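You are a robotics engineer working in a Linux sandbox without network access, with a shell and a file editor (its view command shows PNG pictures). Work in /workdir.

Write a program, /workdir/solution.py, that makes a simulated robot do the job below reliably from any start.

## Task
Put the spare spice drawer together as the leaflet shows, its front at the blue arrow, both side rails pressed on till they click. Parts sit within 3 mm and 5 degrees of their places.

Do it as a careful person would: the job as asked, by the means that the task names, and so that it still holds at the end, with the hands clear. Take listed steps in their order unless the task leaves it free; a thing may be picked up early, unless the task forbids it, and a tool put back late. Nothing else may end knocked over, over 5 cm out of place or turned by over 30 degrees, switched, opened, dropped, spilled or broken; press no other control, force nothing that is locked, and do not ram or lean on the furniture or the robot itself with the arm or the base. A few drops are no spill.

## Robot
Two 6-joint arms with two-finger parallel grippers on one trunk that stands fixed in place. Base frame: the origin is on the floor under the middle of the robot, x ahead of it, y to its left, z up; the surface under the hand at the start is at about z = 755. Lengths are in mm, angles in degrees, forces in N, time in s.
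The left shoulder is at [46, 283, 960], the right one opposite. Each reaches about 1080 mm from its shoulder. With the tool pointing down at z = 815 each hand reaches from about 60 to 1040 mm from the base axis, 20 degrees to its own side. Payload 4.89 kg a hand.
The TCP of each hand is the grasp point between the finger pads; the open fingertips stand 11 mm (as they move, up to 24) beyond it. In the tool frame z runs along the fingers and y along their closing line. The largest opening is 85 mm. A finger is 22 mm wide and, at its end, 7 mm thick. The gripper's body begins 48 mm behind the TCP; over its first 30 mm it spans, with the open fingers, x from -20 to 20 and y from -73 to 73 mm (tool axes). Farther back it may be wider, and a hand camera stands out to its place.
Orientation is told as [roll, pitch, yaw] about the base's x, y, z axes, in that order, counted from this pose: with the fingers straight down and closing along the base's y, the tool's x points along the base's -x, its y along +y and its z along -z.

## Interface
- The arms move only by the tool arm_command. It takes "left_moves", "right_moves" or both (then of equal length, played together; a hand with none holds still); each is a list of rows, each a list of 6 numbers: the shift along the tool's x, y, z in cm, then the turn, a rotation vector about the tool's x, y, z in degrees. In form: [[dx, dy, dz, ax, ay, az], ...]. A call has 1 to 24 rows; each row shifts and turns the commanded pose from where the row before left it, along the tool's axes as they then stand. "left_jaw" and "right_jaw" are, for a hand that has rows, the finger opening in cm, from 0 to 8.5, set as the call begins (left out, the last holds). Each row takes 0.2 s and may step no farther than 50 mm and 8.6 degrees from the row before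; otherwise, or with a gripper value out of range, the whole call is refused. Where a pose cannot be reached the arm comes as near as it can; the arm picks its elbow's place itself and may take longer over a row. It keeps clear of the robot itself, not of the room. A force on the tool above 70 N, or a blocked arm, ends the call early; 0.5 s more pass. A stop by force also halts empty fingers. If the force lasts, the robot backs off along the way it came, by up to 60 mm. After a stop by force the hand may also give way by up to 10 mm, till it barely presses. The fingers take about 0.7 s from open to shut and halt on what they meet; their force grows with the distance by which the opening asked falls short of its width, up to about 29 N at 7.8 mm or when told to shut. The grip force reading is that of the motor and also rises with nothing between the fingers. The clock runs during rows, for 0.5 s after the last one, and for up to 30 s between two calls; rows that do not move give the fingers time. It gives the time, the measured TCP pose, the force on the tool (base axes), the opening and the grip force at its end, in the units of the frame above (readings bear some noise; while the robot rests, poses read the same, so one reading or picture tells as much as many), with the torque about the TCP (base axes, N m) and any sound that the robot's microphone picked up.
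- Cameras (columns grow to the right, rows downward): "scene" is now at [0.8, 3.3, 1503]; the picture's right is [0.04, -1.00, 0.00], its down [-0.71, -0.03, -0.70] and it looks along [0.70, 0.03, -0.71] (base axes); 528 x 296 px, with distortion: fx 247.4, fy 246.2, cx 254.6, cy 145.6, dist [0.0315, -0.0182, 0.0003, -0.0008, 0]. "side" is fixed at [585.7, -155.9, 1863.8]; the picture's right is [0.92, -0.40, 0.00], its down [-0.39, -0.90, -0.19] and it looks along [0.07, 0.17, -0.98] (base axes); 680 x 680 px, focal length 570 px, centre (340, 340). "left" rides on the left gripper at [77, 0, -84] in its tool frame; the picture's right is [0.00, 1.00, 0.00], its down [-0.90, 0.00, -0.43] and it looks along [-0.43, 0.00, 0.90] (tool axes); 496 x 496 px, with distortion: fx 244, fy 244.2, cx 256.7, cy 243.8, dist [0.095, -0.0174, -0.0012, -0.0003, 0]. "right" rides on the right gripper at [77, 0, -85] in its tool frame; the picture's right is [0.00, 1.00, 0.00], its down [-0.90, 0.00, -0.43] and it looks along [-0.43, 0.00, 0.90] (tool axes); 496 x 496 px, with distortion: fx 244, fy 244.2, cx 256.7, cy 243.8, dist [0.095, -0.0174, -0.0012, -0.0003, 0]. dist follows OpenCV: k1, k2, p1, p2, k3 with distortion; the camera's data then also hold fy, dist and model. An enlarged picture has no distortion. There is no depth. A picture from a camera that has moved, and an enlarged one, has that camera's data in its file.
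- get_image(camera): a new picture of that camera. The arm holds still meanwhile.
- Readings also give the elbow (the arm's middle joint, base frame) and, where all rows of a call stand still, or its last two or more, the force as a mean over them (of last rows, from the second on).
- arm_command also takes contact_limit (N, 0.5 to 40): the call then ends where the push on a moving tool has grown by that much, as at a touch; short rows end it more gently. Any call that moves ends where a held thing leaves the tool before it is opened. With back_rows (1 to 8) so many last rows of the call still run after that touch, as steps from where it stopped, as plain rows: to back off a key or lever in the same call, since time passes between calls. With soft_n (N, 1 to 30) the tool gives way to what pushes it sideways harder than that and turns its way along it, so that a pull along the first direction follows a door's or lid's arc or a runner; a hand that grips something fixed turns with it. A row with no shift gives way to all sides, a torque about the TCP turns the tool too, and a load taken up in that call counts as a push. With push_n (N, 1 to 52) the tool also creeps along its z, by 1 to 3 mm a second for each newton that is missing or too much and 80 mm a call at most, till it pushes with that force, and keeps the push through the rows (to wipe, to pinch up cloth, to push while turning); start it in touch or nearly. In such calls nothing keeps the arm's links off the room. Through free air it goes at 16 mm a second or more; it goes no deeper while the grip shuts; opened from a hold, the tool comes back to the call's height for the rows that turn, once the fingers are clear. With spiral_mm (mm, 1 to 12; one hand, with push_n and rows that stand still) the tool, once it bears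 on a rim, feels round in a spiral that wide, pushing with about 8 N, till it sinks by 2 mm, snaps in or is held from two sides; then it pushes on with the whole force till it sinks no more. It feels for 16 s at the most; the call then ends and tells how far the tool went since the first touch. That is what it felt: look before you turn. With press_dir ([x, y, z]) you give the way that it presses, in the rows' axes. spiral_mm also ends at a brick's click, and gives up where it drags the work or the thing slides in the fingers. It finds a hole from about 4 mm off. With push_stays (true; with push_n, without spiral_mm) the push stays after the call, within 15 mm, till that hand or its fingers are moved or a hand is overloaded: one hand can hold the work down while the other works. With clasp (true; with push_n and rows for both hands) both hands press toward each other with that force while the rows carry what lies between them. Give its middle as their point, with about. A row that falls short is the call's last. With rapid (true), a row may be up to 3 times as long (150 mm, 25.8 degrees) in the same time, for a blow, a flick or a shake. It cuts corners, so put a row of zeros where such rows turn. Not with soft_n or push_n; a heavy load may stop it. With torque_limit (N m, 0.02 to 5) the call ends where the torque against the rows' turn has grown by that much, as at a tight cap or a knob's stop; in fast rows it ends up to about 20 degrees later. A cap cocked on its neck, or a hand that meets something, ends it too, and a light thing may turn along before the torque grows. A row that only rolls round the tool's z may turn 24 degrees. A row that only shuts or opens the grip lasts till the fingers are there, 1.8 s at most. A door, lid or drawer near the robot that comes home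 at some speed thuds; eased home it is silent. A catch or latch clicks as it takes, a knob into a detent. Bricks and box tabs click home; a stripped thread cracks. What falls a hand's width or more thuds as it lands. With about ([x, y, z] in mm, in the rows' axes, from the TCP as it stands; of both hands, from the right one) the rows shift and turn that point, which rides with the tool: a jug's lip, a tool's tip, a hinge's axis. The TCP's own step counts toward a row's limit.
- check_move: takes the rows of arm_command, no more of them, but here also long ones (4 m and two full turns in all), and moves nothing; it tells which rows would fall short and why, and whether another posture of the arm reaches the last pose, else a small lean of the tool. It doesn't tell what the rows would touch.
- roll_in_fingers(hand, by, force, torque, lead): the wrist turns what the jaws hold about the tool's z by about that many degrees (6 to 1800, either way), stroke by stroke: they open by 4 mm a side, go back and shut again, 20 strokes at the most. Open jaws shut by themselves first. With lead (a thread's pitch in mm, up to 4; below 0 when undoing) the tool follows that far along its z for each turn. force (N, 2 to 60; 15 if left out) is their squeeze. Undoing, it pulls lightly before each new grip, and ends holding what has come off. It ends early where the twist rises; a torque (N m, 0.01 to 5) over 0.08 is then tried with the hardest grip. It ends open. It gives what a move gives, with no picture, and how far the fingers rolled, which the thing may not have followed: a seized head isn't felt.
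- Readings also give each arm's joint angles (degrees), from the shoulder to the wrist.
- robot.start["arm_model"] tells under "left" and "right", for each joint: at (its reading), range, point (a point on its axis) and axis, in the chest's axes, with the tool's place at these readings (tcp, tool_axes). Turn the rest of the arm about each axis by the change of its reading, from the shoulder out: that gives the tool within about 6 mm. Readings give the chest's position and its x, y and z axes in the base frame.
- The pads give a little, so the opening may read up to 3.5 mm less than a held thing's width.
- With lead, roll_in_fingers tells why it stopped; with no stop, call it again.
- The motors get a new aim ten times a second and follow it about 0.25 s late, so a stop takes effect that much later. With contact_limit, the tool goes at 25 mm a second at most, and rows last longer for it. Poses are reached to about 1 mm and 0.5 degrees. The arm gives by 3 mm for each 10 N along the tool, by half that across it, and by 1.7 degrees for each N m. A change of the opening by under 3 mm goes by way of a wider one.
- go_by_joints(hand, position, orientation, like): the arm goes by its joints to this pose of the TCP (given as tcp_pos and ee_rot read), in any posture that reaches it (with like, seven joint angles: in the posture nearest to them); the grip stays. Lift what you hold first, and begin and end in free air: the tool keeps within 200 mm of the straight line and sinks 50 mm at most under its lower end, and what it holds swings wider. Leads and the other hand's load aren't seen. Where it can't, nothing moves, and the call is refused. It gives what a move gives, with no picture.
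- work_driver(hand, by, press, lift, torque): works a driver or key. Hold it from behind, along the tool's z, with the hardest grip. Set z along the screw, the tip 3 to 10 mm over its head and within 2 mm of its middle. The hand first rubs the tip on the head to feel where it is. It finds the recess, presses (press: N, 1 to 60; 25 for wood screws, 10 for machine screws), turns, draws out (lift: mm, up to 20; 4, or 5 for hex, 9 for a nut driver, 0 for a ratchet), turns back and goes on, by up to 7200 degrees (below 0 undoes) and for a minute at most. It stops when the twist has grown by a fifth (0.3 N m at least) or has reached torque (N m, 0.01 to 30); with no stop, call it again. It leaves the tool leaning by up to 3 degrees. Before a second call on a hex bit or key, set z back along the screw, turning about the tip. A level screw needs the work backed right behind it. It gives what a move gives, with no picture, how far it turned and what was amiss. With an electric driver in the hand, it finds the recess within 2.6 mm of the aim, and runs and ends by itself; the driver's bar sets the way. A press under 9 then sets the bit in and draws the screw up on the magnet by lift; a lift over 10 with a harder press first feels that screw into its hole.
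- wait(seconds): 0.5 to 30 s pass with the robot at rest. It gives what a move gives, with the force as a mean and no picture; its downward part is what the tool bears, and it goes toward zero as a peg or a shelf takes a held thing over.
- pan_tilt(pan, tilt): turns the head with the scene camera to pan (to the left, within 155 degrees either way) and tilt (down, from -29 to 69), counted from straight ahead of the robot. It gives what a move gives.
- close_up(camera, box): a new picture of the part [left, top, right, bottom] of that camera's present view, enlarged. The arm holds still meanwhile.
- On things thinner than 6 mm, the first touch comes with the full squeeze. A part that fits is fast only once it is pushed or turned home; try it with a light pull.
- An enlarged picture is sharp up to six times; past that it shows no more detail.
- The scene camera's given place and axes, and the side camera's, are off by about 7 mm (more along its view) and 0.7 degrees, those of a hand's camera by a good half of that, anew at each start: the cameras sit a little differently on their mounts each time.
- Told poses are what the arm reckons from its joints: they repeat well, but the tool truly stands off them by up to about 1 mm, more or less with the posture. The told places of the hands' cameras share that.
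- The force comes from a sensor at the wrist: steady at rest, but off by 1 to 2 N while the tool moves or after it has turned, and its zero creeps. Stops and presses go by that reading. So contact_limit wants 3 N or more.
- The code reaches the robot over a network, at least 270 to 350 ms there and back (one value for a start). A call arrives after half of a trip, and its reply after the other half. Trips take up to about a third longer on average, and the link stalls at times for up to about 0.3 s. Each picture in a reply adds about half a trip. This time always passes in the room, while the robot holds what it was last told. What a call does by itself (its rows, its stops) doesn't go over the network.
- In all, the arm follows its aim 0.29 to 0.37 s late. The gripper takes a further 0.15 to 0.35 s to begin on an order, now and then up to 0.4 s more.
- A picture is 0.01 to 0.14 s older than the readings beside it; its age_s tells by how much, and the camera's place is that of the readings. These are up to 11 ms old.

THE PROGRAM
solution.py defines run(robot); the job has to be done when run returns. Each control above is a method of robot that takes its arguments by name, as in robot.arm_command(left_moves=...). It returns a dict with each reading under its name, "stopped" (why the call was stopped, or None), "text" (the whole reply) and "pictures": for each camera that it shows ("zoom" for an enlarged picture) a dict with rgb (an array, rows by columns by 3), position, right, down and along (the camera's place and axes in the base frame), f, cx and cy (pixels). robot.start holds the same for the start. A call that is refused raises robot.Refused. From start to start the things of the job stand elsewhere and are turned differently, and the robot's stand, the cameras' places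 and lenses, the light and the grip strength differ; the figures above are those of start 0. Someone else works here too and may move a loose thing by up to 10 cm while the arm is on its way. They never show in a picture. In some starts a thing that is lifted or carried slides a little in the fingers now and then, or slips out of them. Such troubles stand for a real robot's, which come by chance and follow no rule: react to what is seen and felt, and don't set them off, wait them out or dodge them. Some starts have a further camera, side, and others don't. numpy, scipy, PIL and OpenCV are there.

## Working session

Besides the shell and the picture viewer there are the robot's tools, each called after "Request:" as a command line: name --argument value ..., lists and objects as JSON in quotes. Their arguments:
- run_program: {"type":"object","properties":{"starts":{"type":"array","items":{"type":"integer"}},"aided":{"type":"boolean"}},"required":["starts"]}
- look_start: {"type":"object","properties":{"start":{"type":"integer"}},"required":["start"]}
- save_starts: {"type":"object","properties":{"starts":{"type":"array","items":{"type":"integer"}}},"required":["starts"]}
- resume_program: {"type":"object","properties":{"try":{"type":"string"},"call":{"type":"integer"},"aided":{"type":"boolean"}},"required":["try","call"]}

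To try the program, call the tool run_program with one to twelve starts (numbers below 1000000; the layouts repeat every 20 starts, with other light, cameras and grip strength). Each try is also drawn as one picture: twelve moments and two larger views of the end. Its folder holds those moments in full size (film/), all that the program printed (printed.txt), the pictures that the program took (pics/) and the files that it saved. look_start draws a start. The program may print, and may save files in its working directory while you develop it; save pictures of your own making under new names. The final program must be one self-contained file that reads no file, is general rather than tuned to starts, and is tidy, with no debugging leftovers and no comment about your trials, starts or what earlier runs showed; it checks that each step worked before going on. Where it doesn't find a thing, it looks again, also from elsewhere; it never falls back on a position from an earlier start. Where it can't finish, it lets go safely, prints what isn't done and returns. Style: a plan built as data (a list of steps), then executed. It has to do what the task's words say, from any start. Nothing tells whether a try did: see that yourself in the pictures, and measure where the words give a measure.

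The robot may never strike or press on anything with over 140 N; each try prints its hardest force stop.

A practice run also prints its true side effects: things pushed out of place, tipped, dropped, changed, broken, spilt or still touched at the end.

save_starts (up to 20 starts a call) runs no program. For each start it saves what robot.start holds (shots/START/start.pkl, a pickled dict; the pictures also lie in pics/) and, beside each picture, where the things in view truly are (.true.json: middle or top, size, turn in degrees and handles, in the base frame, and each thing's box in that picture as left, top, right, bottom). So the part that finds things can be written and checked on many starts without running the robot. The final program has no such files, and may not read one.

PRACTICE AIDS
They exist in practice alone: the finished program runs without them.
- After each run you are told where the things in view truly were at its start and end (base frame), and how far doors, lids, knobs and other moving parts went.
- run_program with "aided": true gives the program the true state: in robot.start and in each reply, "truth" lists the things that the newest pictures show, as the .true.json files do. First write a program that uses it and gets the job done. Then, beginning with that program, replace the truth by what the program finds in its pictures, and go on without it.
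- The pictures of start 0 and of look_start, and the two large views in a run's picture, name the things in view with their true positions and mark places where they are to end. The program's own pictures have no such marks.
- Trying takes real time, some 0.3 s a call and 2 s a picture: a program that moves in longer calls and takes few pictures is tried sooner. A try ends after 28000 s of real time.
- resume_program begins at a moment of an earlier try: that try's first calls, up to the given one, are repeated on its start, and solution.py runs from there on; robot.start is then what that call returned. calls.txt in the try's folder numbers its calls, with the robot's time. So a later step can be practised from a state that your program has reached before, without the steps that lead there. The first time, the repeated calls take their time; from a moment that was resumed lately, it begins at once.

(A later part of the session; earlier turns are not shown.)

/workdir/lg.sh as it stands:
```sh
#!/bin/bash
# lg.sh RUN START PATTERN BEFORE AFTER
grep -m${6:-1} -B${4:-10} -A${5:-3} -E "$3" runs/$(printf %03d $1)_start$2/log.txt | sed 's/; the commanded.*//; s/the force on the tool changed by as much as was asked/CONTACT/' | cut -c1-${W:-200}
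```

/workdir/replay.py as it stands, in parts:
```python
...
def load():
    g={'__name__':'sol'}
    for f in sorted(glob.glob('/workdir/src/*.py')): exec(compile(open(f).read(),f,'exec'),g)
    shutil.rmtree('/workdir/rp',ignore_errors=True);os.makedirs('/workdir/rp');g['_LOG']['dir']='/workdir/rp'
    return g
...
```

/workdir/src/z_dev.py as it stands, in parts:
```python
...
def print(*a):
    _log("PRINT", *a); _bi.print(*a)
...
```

View /workdir/start0/pics/000_scene.png

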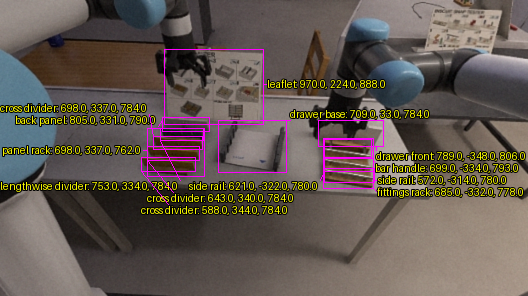

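```bash
cd /workdir && ls runs/011_start7/film; python3 - <<'E'
import json
for s in range(20):
    t=json.load(open(f'shots/{s}/pics/000_scene.true.json'))['things']
    d={}
    for x in t: d.setdefault(x['name'],[]).append(x)
    f=lambda n:' '.join('(%d,%d,%d y%d t%d)'%(*x['centre'],x['yaw'],x['tilt']) for x in d.get(n,[]))
    print(s,'B',f('drawer base'),'P',f('panel rack'),'F',f('fittings rack'),'C',f('label clip'),'L',f('leaflet'), [n for n in d if n not in ('drawer base','panel rack','fittings rack','label clip','leaflet','back panel','drawer front','lengthwise divider','cross divider','bar handle','side rail')])
E
sed -n 1,400p runs/011_start7/log.txt | sed 's/; the commanded.*//; s/the force on the tool changed by as much as was asked/CONTACT/' | cut -c1-180 | tail -75
```

```text
00_0s.png
01_25s.png
02_50s.png
03_85s.png
04_112s.png
05_145s.png
06_206s.png
07_259s.png
08_324s.png
09_404s.png
10_503s.png
11_612s.png
0 B (709,33,784 y-99 t0) P (698,337,762 y-93 t0) F (685,-332,778 y-99 t0) C (961,-261,766 y-55 t0) L (970,224,888 y-91 t0) []
1 B (683,-29,784 y-94 t0) P (655,246,762 y-112 t0) F (699,-397,778 y-102 t0) C (624,-191,766 y167 t0) L (926,170,888 y-90 t0) []
2 B (701,0,784 y-86 t0) P (648,300,762 y-97 t0) F (771,-324,778 y-73 t0) C (548,117,766 y112 t0) L  []
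3 B (571,22,784 y-83 t0) P (552,375,762 y-96 t0) F (670,-266,778 y-68 t0) C (777,-25,766 y-173 t0) L (819,273,888 y-89 t0) []
4 B (719,-9,784 y-72 t0) P (689,275,762 y-88 t0) F (697,-349,778 y-84 t0) C (600,-204,766 y39 t0) L (964,193,888 y-91 t0) []
5 B (712,112,784 y-164 t0) P  F (794,-217,778 y-64 t0) C (898,54,766 y-113 t0) L  []
6 B (794,45,784 y-87 t0) P (729,390,762 y-93 t0) F (788,-309,778 y-118 t0) C (648,82,766 y115 t0) L (1025,303,888 y-91 t0) []
7 B (682,-9,784 y-175 t0) P (655,394,762 y-106 t0) F (745,-292,778 y-105 t0) C (518,-64,766 y135 t0) L (922,256,888 y-91 t0) []
8 B (747,59,784 y-177 t0) P (731,350,762 y-94 t0) F (817,-299,778 y-81 t0) C (973,-50,766 y60 t0) L (1014,255,888 y-89 t0) []
9 B (722,10,784 y96 t0) P (700,340,762 y-109 t0) F (710,-305,778 y-93 t0) C (582,-167,766 y172 t0) L (970,187,888 y-89 t0) []
10 B (635,52,784 y-96 t0) P (701,325,762 y-78 t0) F (696,-189,778 y-86 t0) C (916,-70,766 y58 t0) L (971,238,888 y-88 t0) []
11 B (642,89,784 y8 t0) P (654,394,762 y-88 t0) F (741,-202,778 y-115 t0) C (843,9,766 y-41 t0) L (919,295,888 y-93 t0) []
12 B (724,22,784 y-85 t0) P (700,356,762 y-116 t0) F (778,-293,778 y-85 t0) C (570,-33,766 y-147 t0) L  []
13 B (712,-13,784 y21 t0) P (704,290,762 y-108 t0) F (683,-318,778 y-91 t0) C (904,-313,766 y-8 t0) L  []
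14 B (721,21,784 y-107 t0) P (721,338,762 y-83 t0) F (803,-264,778 y-92 t0) C (573,-198,766 y132 t0) L  []
15 B (697,7,784 y-96 t0) P (656,266,762 y-88 t0) F (768,-294,778 y-99 t0) C (559,-158,766 y170 t0) L (926,230,888 y-89 t0) []
16 B (678,44,784 y79 t0) P (694,321,762 y-98 t0) F (685,-282,778 y-90 t0) C (943,-273,766 y65 t0) L  []
17 B (676,-8,784 y85 t0) P (649,248,762 y-90 t0) F (750,-348,778 y-74 t0) C (653,-183,766 y38 t0) L (915,67,888 y-86 t0) []
18 B (724,-52,784 y-93 t0) P (710,198,762 y-89 t0) F (705,-370,778 y-101 t0) C (575,-149,766 y-128 t0) L  []
19 B (563,57,784 y-172 t0) P (552,386,762 y-81 t0) F (562,-262,778 y-86 t0) C (575,-124,766 y-21 t0) L (820,255,888 y-91 t0) []
  c239 t490 R n4  [578.2, -16.1, 861.0] [0.7, -0.4, 94.7] F [0.1, 0.5, -0.3] w 11.50
      truth side rail [578.0, -17.0, 837.0] 5.00 1
#111 914s line right side rail [0.49 -0.06 11.64 179.85 1.09 -90.06] M(0.84 0.77) M(0.70 0.55) [-0.03 0.07 -0.08 0.24 -0.38 0.27] [681.75 -8.40 755.28 0.02 -0.00 -85.51]
  c243 t494 R n6 {'contact_limit': 8} [578.5, -16.2, 845.6] [1.2, -0.4, 94.7] F [-0.7, -0.5, 3.1] w 11.50 heard: snap
      truth side rail [578.0, -17.0, 822.0] 5.00 0
#112 918s pushed 0.52
  c244 t496 R n3  [578.5, -16.2, 845.6] [1.2, -0.4, 94.7] F [-1.6, -1.3, 7.2] w 11.50
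  c245 t498 R n3  [578.5, -16.3, 845.6] [1.2, -0.4, 94.7] F [0.0, 0.1, 0.5] w 11.50
#113 923s pressed 0.52
#114 929s settle right side rail [0.66 0.22 11.78 179.50 0.94 -90.07] M(0.81 0.69) M(0.76 0.63) M(0.81 0.69)
#115 929s bottom [-0.11 -0.23 0.71 0.05 0.19 0.23]
  c249 t503 R n4 {'jaw': 2.2} [579.2, -16.2, 844.6] [1.2, -0.4, 94.7] F [0.0, 0.2, 0.4] w 21.60
  c250 t505 R n6  [579.0, -16.2, 899.6] [1.2, -0.4, 94.7] F [0.0, -0.5, -1.1] w 21.60
#116 943s settle right side rail [-0.10 -104.12 78.51 -0.16 0.46 90.27] M(0.82 0.63) M(0.81 0.62) M(0.82 0.63)
#117 943s seated [-0.12 0.10 0.51 -0.16 0.46 0.27]
#118 943s hold right 16.54 [0.00 25.00 10.50 127.28 -127.28 0.00]
  c254 t511 R n9 {'jaw': 3.0} [743.5, -265.8, 862.8] [-3.3, -0.9, 74.7] F [-0.4, 0.5, -0.6] w 30.40
  c255 t513 L n7 {'jaw': 8.5} [621.7, 270.5, 1074.2] [-0.1, -35.9, -70.1] F [-2.0, -3.6, 0.7] w 85.10
#119 953s settle bar handle [-8.39 -1.28 36.42 0.03 -3.64 0.54] M(0.65 0.53) M(0.65 0.54) M(0.65 0.53)
  c259 t518 R n3 {'jaw': 2.8} [743.8, -265.7, 837.3] [-3.5, 0.2, 74.7] F [-0.6, 0.0, -0.6] w 28.50
  c260 t521 R n3 {'contact_limit': 8} [743.3, -265.6, 802.1] [-3.5, 0.2, 74.7] F [-0.3, -0.1, 0.1] w 28.50
  c261 t523 R n4 {'jaw': 0.0} [743.3, -265.5, 802.1] [-3.5, 0.2, 74.7] F [0.0, -0.2, 0.5] w 11.50
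  c262 t524 R n4  [743.2, -265.5, 832.3] [-3.5, 0.1, 74.7] F [0.3, 0.3, -1.2] w 11.50
      truth bar handle [758.0, -296.0, 824.0] -105.00 4
  c263 t530 R n21  [695.9, 140.1, 885.1] [-0.6, 0.1, 4.4] F [-1.2, 1.1, -0.3] w 11.50
      truth bar handle [672.0, 116.0, 875.0] -176.00 1
#120 977s settle base [681.88 -8.54 755.26 0.00 0.01 -85.51] M(0.61 0.49) M(0.61 0.49) M(0.61 0.49)
#121 978s settle bar handle [25.07 0.58 9.30 -179.78 -0.10 -90.12] M(0.68 0.47) M(0.67 0.47) M(0.68 0.48)
#122 979s line bar handle [24.75 0.59 9.36 -179.85 0.60 -90.04] M(0.73 0.51) M(0.65 0.49) [0.60 -0.02 13.09 0.12 -0.36 -0.03] [681.88 -8.52 755.24 -0.00 0.01 -85.56]
  c267 t536 R n4  [695.8, 140.4, 872.2] [-0.1, 0.0, 4.4] F [-0.9, 1.1, -0.3] w 11.50
      truth bar handle [672.0, 116.0, 862.0] -176.00 1
#123 990s line bar handle [24.65 0.33 9.60 -179.85 0.74 -90.00] M(0.72 0.53) M(0.64 0.49) [0.24 -0.02 -0.15 0.25 -0.03 -0.08] [681.81 -8.50 755.22 -0.01 0.01 -85.55]
  c271 t541 R n10 {'contact_limit': 8} [696.0, 140.5, 837.4] [-0.3, 0.1, 4.4] F [-0.5, -0.1, 1.7] w 11.50
      truth bar handle [673.0, 116.0, 828.0] -176.00 1
#124 996s pushed -0.95
#125 1002s settle bar handle [24.82 0.39 9.89 -179.59 1.60 -90.02] M(0.68 0.47) M(0.68 0.47) M(0.68 0.48)
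#126 1002s bottom [-0.34 0.07 -1.05 0.13 -0.66 -0.09]
  c275 t547 R n4 {'jaw': 2.2} [695.9, 140.5, 837.3] [-0.3, 0.1, 4.4] F [-0.3, -0.1, 0.2] w 21.60
      truth bar handle [673.0, 116.0, 827.0] -176.00 5
  c276 t549 R n6  [695.8, 140.4, 891.8] [-0.3, 0.1, 4.4] F [-0.2, -0.2, -0.8] w 21.60
#127 1012s settle bar handle [-56.98 0.13 62.46 0.03 -5.05 -0.05] M(0.57 0.42) M(0.57 0.42) M(0.57 0.42)
#128 1012s seated [0.02 0.13 -3.54 0.02 -5.05 -0.05]
#129 1012s hold right 5.46 [0.00 0.00 28.20 127.28 -127.28 0.00]
  c280 t558 R n24 {'jaw': 3.9} [518.3, -63.6, 842.5] [-0.1, -0.2, 134.5] F [2.3, -2.0, -0.1] w 39.70
  c281 t559 L n3 {'jaw': 8.5} [624.7, 233.0, 1069.7] [-0.1, -35.9, -70.0] F [-2.3, -3.3, 0.1] w 85.10
#130 1025s settle label clip [516.78 -63.35 754.89 0.97 -0.40 45.09] M(0.73 0.61) M(0.72 0.61) M(0.73 0.61)
  c285 t564 R n3 {'jaw': 3.9} [517.2, -63.4, 816.6] [0.6, -0.2, 134.5] F [1.9, -2.3, 0.3] w 39.70
  c286 t566 R n3 {'contact_limit': 8} [517.6, -63.7, 781.5] [0.5, -0.2, 134.5] F [0.1, 0.0, 0.0] w 39.70
  c287 t569 R n4 {'jaw': 0.0} [517.6, -63.7, 781.6] [0.5, -0.2, 134.5] F [-0.2, 0.5, 0.0] w 23.20
  c288 t570 R n4  [517.3, -63.6, 812.3] [0.6, -0.2, 134.5] F [0.1, 0.5, -1.1] w 23.20
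      truth label clip [517.0, -64.0, 796.0] 135.00 0
  c289 t577 R n24  [674.4, 101.4, 918.0] [-0.8, 0.0, 4.5] F [-2.6, 2.1, -0.6] w 23.20
      truth label clip [674.0, 101.0, 902.0] 5.00 1
  c290 t578 R n3  [674.6, 101.5, 892.9] [-0.8, 0.1, 4.5] F [-2.8, 2.1, -0.6] w 23.20
      truth label clip [674.0, 101.0, 877.0] 5.00 1
  c291 t580 R n2  [673.4, 101.3, 894.3] [-0.8, 0.1, 4.5] F [-1.9, 1.9, -0.7] w 23.20
#131 1049s settle base [681.30 -7.98 755.20 -0.06 0.00 -85.70] M(0.51 0.30) M(0.51 0.38) M(0.51 0.38)
#132 1050s settle label clip [0.10 0.63 26.01 -178.40 -0.21 -90.88] M(0.78 0.64) M(0.78 0.64) M(0.76 0.62)
#133 1050s line label clip [-0.60 0.27 25.51 179.80 0.17 -90.01] M(0.85 0.54) M(0.70 0.49) [0.18 -0.49 14.65 -0.23 0.05 0.03] [681.80 -8.41 755.19 -0.04 0.04 -85.54]
  c295 t586 R n4  [674.3, 101.3, 879.7] [-0.8, 0.1, 4.5] F [-2.4, 2.1, -0.4] w 23.20
      truth label clip [674.0, 101.0, 864.0] 5.00 1
#134 1059s line label clip [-0.89 0.49 25.28 -179.35 0.91 -90.52] M(0.85 0.70) M(0.73 0.54) [-0.21 0.58 0.54 0.65 -0.69 0.56] [682.13 -8.62 755.17 -0.05 0.04 -85.57]
  c299 t591 R n9 {'contact_limit': 8} [674.5, 101.1, 851.4] [-0.8, -0.2, 4.5] F [-0.9, -1.4, 4.2] w 23.20
      truth label clip [674.0, 101.0, 836.0] 5.00 1
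#135 1062s pushed 1.23
#136 1069s settle label clip [-0.00 0.40 25.26 -179.44 0.69 -90.20] M(0.82 0.75) M(0.81 0.70) M(0.66 0.38)
#137 1069s bottom [-0.19 0.48 1.06 0.10 -0.53 -0.28]
  c303 t596 R n4 {'jaw': 3.3} [674.5, 101.1, 851.4] [-0.8, -0.2, 4.5] F [-0.2, 0.1, 0.1] w 33.30
  c304 t599 R n6  [674.2, 101.7, 904.8] [-0.8, -0.2, 4.5] F [-0.3, -0.3, -0.1] w 33.30
#138 1083s settle label clip [-19.16 0.56 62.64 -0.20 -0.14 -0.36] M(0.83 0.68) M(0.86 0.75) M(0.86 0.75)
#139 1083s seated [-0.16 0.56 0.64 -0.20 -0.14 -0.36]
  c308 t605 L n14  [449.6, 519.3, 1060.8] [-0.2, -0.1, 0.0] F [0.0, -1.7, -0.3] w 85.10
  c309 t610 R n18  [448.1, -519.8, 1060.5] [0.0, -0.1, 0.1] F [-0.7, -0.3, 0.2] w 33.30
  c310 t611 R n2  [450.1, -519.4, 1060.2] [0.0, 0.0, 0.1] F [-0.2, -0.4, -0.2] w 33.30
END 1092s
```

View /workdir/runs/011_start7/film.png

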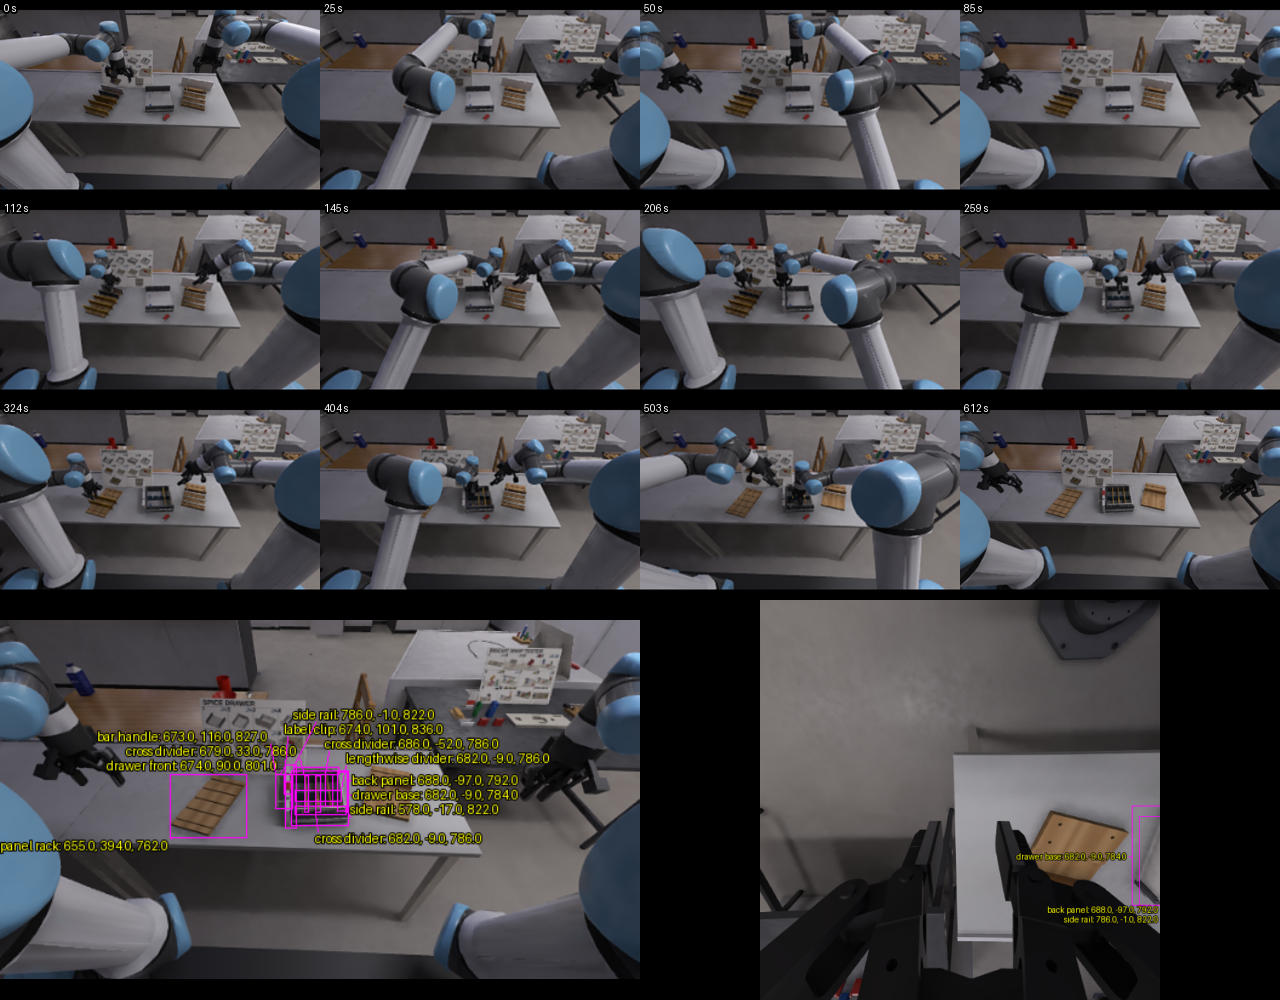

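```bash
cd /workdir && python3 - <<'E'
import pickle,glob
for d in sorted(glob.glob('runs/01[01]_start*')):
    f=open(d+'/replies.pkl','rb');last=[];snd=[];i=-1
    while True:
        try:n,kw,r=pickle.load(f)
        except EOFError:break
        i+=1
        for t in r.get('truth',[]):
            if t['name']=='bar handle': last.append((t['centre'][2],t['tilt']))
        if r.get('heard'): snd.append((i,r['heard']))
    print(d[5:],last[-14::3],snd)
E
./lg.sh 11 6 "bottom" 9 3 8 | grep -A14 -B1 "line .* rail" | tail -34 | cut -c1-170; ./lg.sh 11 8 "pop" 6 3 | cut -c1-170
```

```text
010_start1 [(874.0, 1), (874.0, 1), (862.0, 2), (763.0, 173), (763.0, 173)] [(199, 'snap'), (224, 'snap')]
010_start2 [(793.0, 4), (793.0, 4), (793.0, 4), (793.0, 4), (793.0, 4)] []
010_start3 [(827.0, 5), (827.0, 5), (827.0, 5), (827.0, 5), (827.0, 5)] [(203, 'snap'), (228, 'snap')]
010_start5 [(874.0, 3), (874.0, 3), (862.0, 1), (827.0, 5), (827.0, 5)] [(201, 'snap'), (228, 'snap')]
011_start10 [(827.0, 5), (827.0, 5), (827.0, 5), (827.0, 5), (827.0, 5)] []
011_start11 [(884.0, 1), (786.0, 32), (786.0, 32), (786.0, 32), (786.0, 32)] [(188, 'snap'), (218, 'snap')]
011_start12 [(793.0, 4), (793.0, 4), (793.0, 4), (793.0, 4), (793.0, 4)] [(220, 'snap'), (249, 'snap')]
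011_start13 [(793.0, 4), (793.0, 4), (793.0, 4), (793.0, 4), (793.0, 4)] [(216, 'snap'), (250, 'snap')]
011_start14 [(827.0, 5), (827.0, 5), (827.0, 5), (827.0, 5), (827.0, 5)] [(211, 'snap'), (239, 'snap')]
011_start16 [(793.0, 4), (793.0, 4), (793.0, 4), (793.0, 4), (793.0, 4)] [(234, 'snap'), (264, 'snap')]
011_start2 [(827.0, 5), (827.0, 5), (827.0, 5), (827.0, 5), (827.0, 5)] [(216, 'snap'), (244, 'snap')]
011_start4 [(793.0, 4), (793.0, 4), (793.0, 4), (793.0, 4), (793.0, 4)] [(221, 'snap'), (252, 'snap')]
011_start6 [(827.0, 1), (827.0, 5), (827.0, 5), (827.0, 5), (827.0, 5)] [(257, 'snap')]
011_start7 [(827.0, 5), (827.0, 5), (827.0, 5), (827.0, 5), (827.0, 5)] [(216, 'snap'), (243, 'snap')]
011_start8 [(827.0, 5), (827.0, 5), (827.0, 5), (827.0, 5), (827.0, 5)] [(228, 'snap'), (260, 'snap'), (262, 'pop')]
011_start9 [(793.0, 4), (793.0, 4), (793.0, 4), (793.0, 4), (793.0, 4)] []
      truth side rail [788.0, 149.0, 836.0] -87.00 2
#100 861s line left side rail [-0.90 0.59 16.03 170.55 10.08 -91.88] M(0.78 0.58) M(0.61 0.51) [0.07 -0.24 -0.67 0.95 -1.23 0.28] [794.02 45.85 755.53 0.02 0.01 3.19]
  c229 t471 R n6 {'contact_limit': 8} [785.0, 146.7, 850.9] [9.4, -10.0, 1.8] F [-0.7, 0.8, 6.1] w 11.50
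      truth side rail [788.0, 149.0, 822.0] -87.00 2
#101 865s pushed 1.83
  c230 t472 R n3  [784.7, 146.5, 850.9] [9.5, -10.0, 1.7] F [1.3, 0.1, 5.7] w 11.50
  c231 t474 R n3  [784.5, 146.5, 851.1] [9.5, -10.2, 1.7] F [2.1, 0.5, 3.4] w 11.50
#102 870s pressed 2.03
#103 879s settle left side rail [-0.54 0.29 16.83 170.27 9.48 -91.56] M(0.78 0.74) M(0.78 0.74) M(0.74 0.62)
#104 879s bottom [-0.32 -0.66 1.85 0.58 -0.44 0.01]
  c235 t479 R n4 {'jaw': 2.2} [784.1, 146.6, 850.4] [9.5, -9.9, 1.7] F [-0.2, -0.7, 0.3] w 21.60
  c236 t482 R n6  [784.2, 146.5, 905.4] [9.5, -9.9, 1.7] F [-0.1, -0.1, -0.2] w 21.60
#105 893s settle left side rail [-0.45 104.13 80.02 -0.10 0.66 -89.88] M(0.76 0.69) M(0.76 0.69) M(0.76 0.69)
--
      truth side rail [799.0, -58.0, 838.0] -87.00 1
#112 940s line right side rail [-1.00 0.22 12.45 179.46 2.34 -90.12] M(0.82 0.64) M(0.52 0.36) [0.00 -0.14 0.40 0.29 0.41 0.17] [793.93 46.08 755.51 0.05 0.02 3.25]
  c257 t518 R n6 {'contact_limit': 8} [799.1, -59.1, 846.3] [2.7, -0.6, 3.3] F [-1.1, -0.1, 3.4] w 11.50 heard: snap
      truth side rail [799.0, -59.0, 822.0] -87.00 0
#113 943s pushed 0.20
  c258 t520 R n3  [799.1, -59.1, 846.3] [2.8, -0.7, 3.3] F [1.5, 0.4, 5.5] w 11.50
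  c259 t521 R n3  [799.1, -59.1, 846.3] [2.8, -0.7, 3.3] F [2.9, 0.4, -0.1] w 11.50
#114 949s pressed 0.20
#115 956s settle right side rail [-0.95 -0.33 13.33 179.12 0.82 -89.99] M(0.79 0.71) M(0.80 0.73) M(0.80 0.73)
#116 956s bottom [0.24 0.19 0.24 -0.19 1.03 0.09]
  c263 t526 R n4 {'jaw': 2.2} [798.2, -59.2, 845.8] [2.8, -0.7, 3.3] F [0.0, 0.0, 0.1] w 21.10
  c264 t528 R n6  [798.0, -59.4, 900.9] [2.8, -0.7, 3.3] F [-0.3, 0.0, -1.2] w 21.10
#117 967s settle right side rail [0.03 -104.17 78.35 -0.15 0.50 -89.82] M(0.81 0.70) M(0.81 0.70) M(0.81 0.70)
      truth side rail [643.0, 53.0, 837.0] -177.00 0
#112 960s line right side rail [0.22 -0.06 12.36 179.57 0.77 90.06] M(0.84 0.72) M(0.69 0.43) [-0.12 0.07 0.19 -0.03 -0.12 0.09] [746.67 59.43 755.45 0.03 -0.03 -86.63]
  c260 t534 R n6 {'contact_limit': 8} [642.1, 53.7, 846.4] [-0.7, 0.4, 93.5] F [-1.7, -1.1, 4.6] w 11.60 heard: snap
      truth side rail [643.0, 53.0, 822.0] -177.00 0
#113 963s pushed 0.79
  c261 t535 R n3  [642.0, 53.6, 846.4] [-0.9, 0.3, 93.5] F [0.1, 2.4, 4.4] w 11.60
  c262 t537 R n3  [641.5, 52.9, 847.5] [-0.9, 0.3, 93.5] F [0.4, 0.2, -0.8] w 11.60 heard: pop
#114 968s pressed 1.89
#115 975s settle right side rail [0.19 -0.13 11.92 179.69 0.68 90.06] M(0.84 0.73) M(0.84 0.73) M(0.84 0.73)
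#116 975s bottom [0.60 0.59 2.22 -0.22 0.12 0.15]
```

```bash
cd /workdir && grep -h -B1 "seated" runs/0{08,10,11}_start*/log.txt | grep "bar handle" | cut -c1-110; grep -h -A3 "line bar handle" runs/0{10,11}_start*/log.txt | grep -E "contact_limit" | cut -c1-170; python3 - <<'E'
import pickle,glob
for d in ['runs/011_start7']:
    f=open(d+'/replies.pkl','rb');i=-1
    while True:
        try:n,kw,r=pickle.load(f)
        except EOFError:break
        i+=1
        if i>=275:
          for t in r.get('truth',[]):
            if t['name']=='bar handle': print(i,n,kw.get('camera'),t)
E
```

```text
#111 1028s settle bar handle [-57.14 -0.17 65.21 -0.09 -4.02 -0.14] M(0.63 0.52) M(0.63 0.52) M(0.63 0.52)
#109 917s settle bar handle [-60.36 -1.00 66.34 1.35 -2.87 0.82] M(0.13 0.00) M(0.11 0.00) M(0.13 0.00)
#109 885s settle bar handle [-57.13 -0.00 65.26 -0.30 -4.10 -0.31] M(0.67 0.54) M(0.67 0.55) M(0.65 0.34)
#109 917s settle bar handle [-57.04 0.06 64.81 -0.22 -4.41 -0.02] M(0.52 0.39) M(0.52 0.39) M(0.52 0.39)
#108 848s settle bar handle [-57.01 0.50 63.07 -0.05 -4.20 -0.06] M(0.72 0.62) M(0.73 0.62) M(0.72 0.62)
#110 891s settle bar handle [-54.56 -3.72 54.26 -0.23 -13.06 0.86] M(0.14 0.07) M(0.16 0.09) M(0.15 0.04)
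#127 990s settle bar handle [-56.86 -0.26 62.64 -0.06 -5.34 0.03] M(0.72 0.57) M(0.72 0.57) M(0.72 0.57)
#126 1014s settle bar handle [-57.02 0.04 63.24 -0.24 -3.61 -0.02] M(0.66 0.49) M(0.66 0.41) M(0.62 0.33)
#128 1023s settle bar handle [-57.14 -0.01 63.49 -0.40 -3.56 -0.21] M(0.63 0.34) M(0.63 0.32) M(0.63 0.33)
#127 1012s settle bar handle [-56.98 0.13 62.46 0.03 -5.05 -0.05] M(0.57 0.42) M(0.57 0.42) M(0.57 0.42)
#128 1056s settle bar handle [-56.82 -0.36 63.03 -0.17 -4.17 -0.01] M(0.66 0.55) M(0.65 0.55) M(0.66 0.55)
  c249 t564 R n10 {'contact_limit': 8} [532.7, -18.6, 838.1] [-1.6, -0.1, 85.8] F [0.8, -0.4, 0.6] w 11.60
  c253 t565 R n10 {'contact_limit': 8} [422.5, 5.2, 836.8] [-1.2, 0.1, 97.2] F [3.5, 0.2, 0.7] w 11.50
  c254 t575 R n10 {'contact_limit': 8} [694.2, 262.2, 839.8] [-4.5, -11.2, 16.6] F [0.6, -1.9, 0.1] w 11.60
  c232 t458 R n10 {'contact_limit': 8} [486.7, 65.4, 839.8] [-1.0, -12.1, 84.4] F [1.6, -1.1, 0.2] w 11.50
  c253 t524 R n10 {'contact_limit': 8} [664.5, -56.1, 894.7] [1.3, 0.4, 8.0] F [0.0, 0.0, -0.7] w 11.50
  c267 t537 R n10 {'contact_limit': 8} [586.3, 89.1, 838.0] [-1.3, 0.0, 72.6] F [1.0, -0.3, 1.1] w 11.50
  c272 t581 R n10 {'contact_limit': 8} [552.0, 14.8, 837.5] [-0.4, -0.2, 93.7] F [-0.5, 0.2, 1.1] w 11.80
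  c285 t566 R n10 {'contact_limit': 8} [646.1, 37.3, 837.8] [-0.9, 0.0, 93.1] F [-0.2, -0.6, -0.3] w 11.50
  c271 t541 R n10 {'contact_limit': 8} [696.0, 140.5, 837.4] [-0.3, 0.1, 4.4] F [-0.5, -0.1, 1.7] w 11.50
  c290 t584 R n10 {'contact_limit': 8} [733.9, 206.8, 840.2] [-1.7, -12.4, 3.8] F [1.9, -0.2, -1.0] w 11.60
275 arm_command None {'name': 'bar handle', 'centre': [673.0, 116.0, 827.0], 'size': [170.0, 56.0, 18.0], 'yaw': -176.0, 'tilt': 5, 'foot_top_z': [816.0, 838.0]}
276 arm_command None {'name': 'bar handle', 'centre': [673.0, 116.0, 827.0], 'size': [170.0, 56.0, 18.0], 'yaw': -176.0, 'tilt': 5, 'foot_top_z': [816.0, 838.0]}
277 close_up left {'name': 'bar handle', 'centre': [673.0, 116.0, 827.0], 'size': [170.0, 56.0, 18.0], 'yaw': -176.0, 'tilt': 5, 'foot_top_z': [816.0, 838.0]}
278 close_up right {'name': 'bar handle', 'centre': [673.0, 116.0, 827.0], 'size': [170.0, 56.0, 18.0], 'yaw': -176.0, 'tilt': 5, 'foot_top_z': [816.0, 838.0]}
279 close_up scene {'name': 'bar handle', 'centre': [673.0, 116.0, 827.0], 'size': [170.0, 56.0, 18.0], 'yaw': -176.0, 'tilt': 5, 'foot_top_z': [816.0, 838.0]}
280 arm_command None {'name': 'bar handle', 'centre': [673.0, 116.0, 827.0], 'size': [170.0, 56.0, 18.0], 'yaw': -176.0, 'tilt': 5, 'foot_top_z': [816.0, 838.0]}
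281 arm_command None {'name': 'bar handle', 'centre': [673.0, 116.0, 827.0], 'size': [170.0, 56.0, 18.0], 'yaw': -176.0, 'tilt': 5, 'foot_top_z': [816.0, 838.0]}
282 close_up left {'name': 'bar handle', 'centre': [673.0, 116.0, 827.0], 'size': [170.0, 56.0, 18.0], 'yaw': -176.0, 'tilt': 5, 'foot_top_z': [816.0, 838.0]}
283 close_up right {'name': 'bar handle', 'centre': [673.0, 116.0, 827.0], 'size': [170.0, 56.0, 18.0], 'yaw': -176.0, 'tilt': 5, 'foot_top_z': [816.0, 838.0]}
284 close_up scene {'name': 'bar handle', 'centre': [673.0, 116.0, 827.0], 'size': [170.0, 56.0, 18.0], 'yaw': -176.0, 'tilt': 5, 'foot_top_z': [816.0, 838.0]}
285 arm_command None {'name': 'bar handle', 'centre': [673.0, 116.0, 827.0], 'size': [170.0, 56.0, 18.0], 'yaw': -176.0, 'tilt': 5, 'foot_top_z': [816.0, 838.0]}
286 arm_command None {'name': 'bar handle', 'centre': [673.0, 116.0, 827.0], 'size': [170.0, 56.0, 18.0], 'yaw': -176.0, 'tilt': 5, 'foot_top_z': [816.0, 838.0]}
287 arm_command None {'name': 'bar handle', 'centre': [673.0, 116.0, 827.0], 'size': [170.0, 56.0, 18.0], 'yaw': -176.0, 'tilt': 5, 'foot_top_z': [816.0, 838.0]}
288 arm_command None {'name': 'bar handle', 'centre': [673.0, 116.0, 827.0], 'size': [170.0, 56.0, 18.0], 'yaw': -176.0, 'tilt': 5, 'foot_top_z': [816.0, 838.0]}
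289 arm_command None {'name': 'bar handle', 'centre': [673.0, 116.0, 827.0], 'size': [170.0, 56.0, 18.0], 'yaw': -176.0, 'tilt': 5, 'foot_top_z': [816.0, 838.0]}
290 arm_command None {'name': 'bar handle', 'centre': [673.0, 116.0, 827.0], 'size': [170.0, 56.0, 18.0], 'yaw': -176.0, 'tilt': 5, 'foot_top_z': [816.0, 838.0]}
291 arm_command None {'name': 'bar handle', 'centre': [673.0, 116.0, 827.0], 'size': [170.0, 56.0, 18.0], 'yaw': -176.0, 'tilt': 5, 'foot_top_z': [816.0, 838.0]}
292 close_up left {'name': 'bar handle', 'centre': [673.0, 116.0, 827.0], 'size': [170.0, 56.0, 18.0], 'yaw': -176.0, 'tilt': 5, 'foot_top_z': [816.0, 838.0]}
293 close_up right {'name': 'bar handle', 'centre': [673.0, 116.0, 827.0], 'size': [170.0, 56.0, 18.0], 'yaw': -176.0, 'tilt': 5, 'foot_top_z': [816.0, 838.0]}
294 close_up scene {'name': 'bar handle', 'centre': [673.0, 116.0, 827.0], 'size': [170.0, 56.0, 18.0], 'yaw': -176.0, 'tilt': 5, 'foot_top_z': [816.0, 838.0]}
295 arm_command None {'name': 'bar handle', 'centre': [673.0, 116.0, 827.0], 'size': [170.0, 56.0, 18.0], 'yaw': -176.0, 'tilt': 5, 'foot_top_z': [816.0, 838.0]}
296 close_up left {'name': 'bar handle', 'centre': [673.0, 116.0, 827.0], 'size': [170.0, 56.0, 18.0], 'yaw': -176.0, 'tilt': 5, 'foot_top_z': [816.0, 838.0]}
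297 close_up right {'name': 'bar handle', 'centre': [673.0, 116.0, 827.0], 'size': [170.0, 56.0, 18.0], 'yaw': -176.0, 'tilt': 5, 'foot_top_z': [816.0, 838.0]}
298 close_up scene {'name': 'bar handle', 'centre': [673.0, 116.0, 827.0], 'size': [170.0, 56.0, 18.0], 'yaw': -176.0, 'tilt': 5, 'foot_top_z': [816.0, 838.0]}
299 arm_command None {'name': 'bar handle', 'centre': [673.0, 116.0, 827.0], 'size': [170.0, 56.0, 18.0], 'yaw': -176.0, 'tilt': 5, 'foot_top_z': [816.0, 838.0]}
300 close_up left {'name': 'bar handle', 'centre': [673.0, 116.0, 827.0], 'size': [170.0, 56.0, 18.0], 'yaw': -176.0, 'tilt': 5, 'foot_top_z': [816.0, 838.0]}
301 close_up right {'name': 'bar handle', 'centre': [673.0, 116.0, 827.0], 'size': [170.0, 56.0, 18.0], 'yaw': -176.0, 'tilt': 5, 'foot_top_z': [816.0, 838.0]}
302 close_up scene {'name': 'bar handle', 'centre': [673.0, 116.0, 827.0], 'size': [170.0, 56.0, 18.0], 'yaw': -176.0, 'tilt': 5, 'foot_top_z': [816.0, 838.0]}
303 arm_command None {'name': 'bar handle', 'centre': [673.0, 116.0, 827.0], 'size': [170.0, 56.0, 18.0], 'yaw': -176.0, 'tilt': 5, 'foot_top_z': [816.0, 838.0]}
304 arm_command None {'name': 'bar handle', 'centre': [673.0, 116.0, 827.0], 'size': [170.0, 56.0, 18.0], 'yaw': -176.0, 'tilt': 5, 'foot_top_z': [816.0, 838.0]}
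305 close_up left {'name': 'bar handle', 'centre': [673.0, 116.0, 827.0], 'size': [170.0, 56.0, 18.0], 'yaw': -176.0, 'tilt': 5, 'foot_top_z': [816.0, 838.0]}
306 close_up right {'name': 'bar handle', 'centre': [673.0, 116.0, 827.0], 'size': [170.0, 56.0, 18.0], 'yaw': -176.0, 'tilt': 5, 'foot_top_z': [816.0, 838.0]}
307 close_up scene {'name': 'bar handle', 'centre': [673.0, 116.0, 827.0], 'size': [170.0, 56.0, 18.0], 'yaw': -176.0, 'tilt': 5, 'foot_top_z': [816.0, 838.0]}
308 arm_command None {'name': 'bar handle', 'centre': [673.0, 116.0, 827.0], 'size': [170.0, 56.0, 18.0], 'yaw': -176.0, 'tilt': 5, 'foot_top_z': [816.0, 838.0]}
309 arm_command None {'name': 'bar handle', 'centre': [673.0, 116.0, 827.0], 'size': [170.0, 56.0, 18.0], 'yaw': -176.0, 'tilt': 5, 'foot_top_z': [816.0, 838.0]}
310 arm_command None {'name': 'bar handle', 'centre': [673.0, 116.0, 827.0], 'size': [170.0, 56.0, 18.0], 'yaw': -176.0, 'tilt': 5, 'foot_top_z': [816.0, 838.0]}
```

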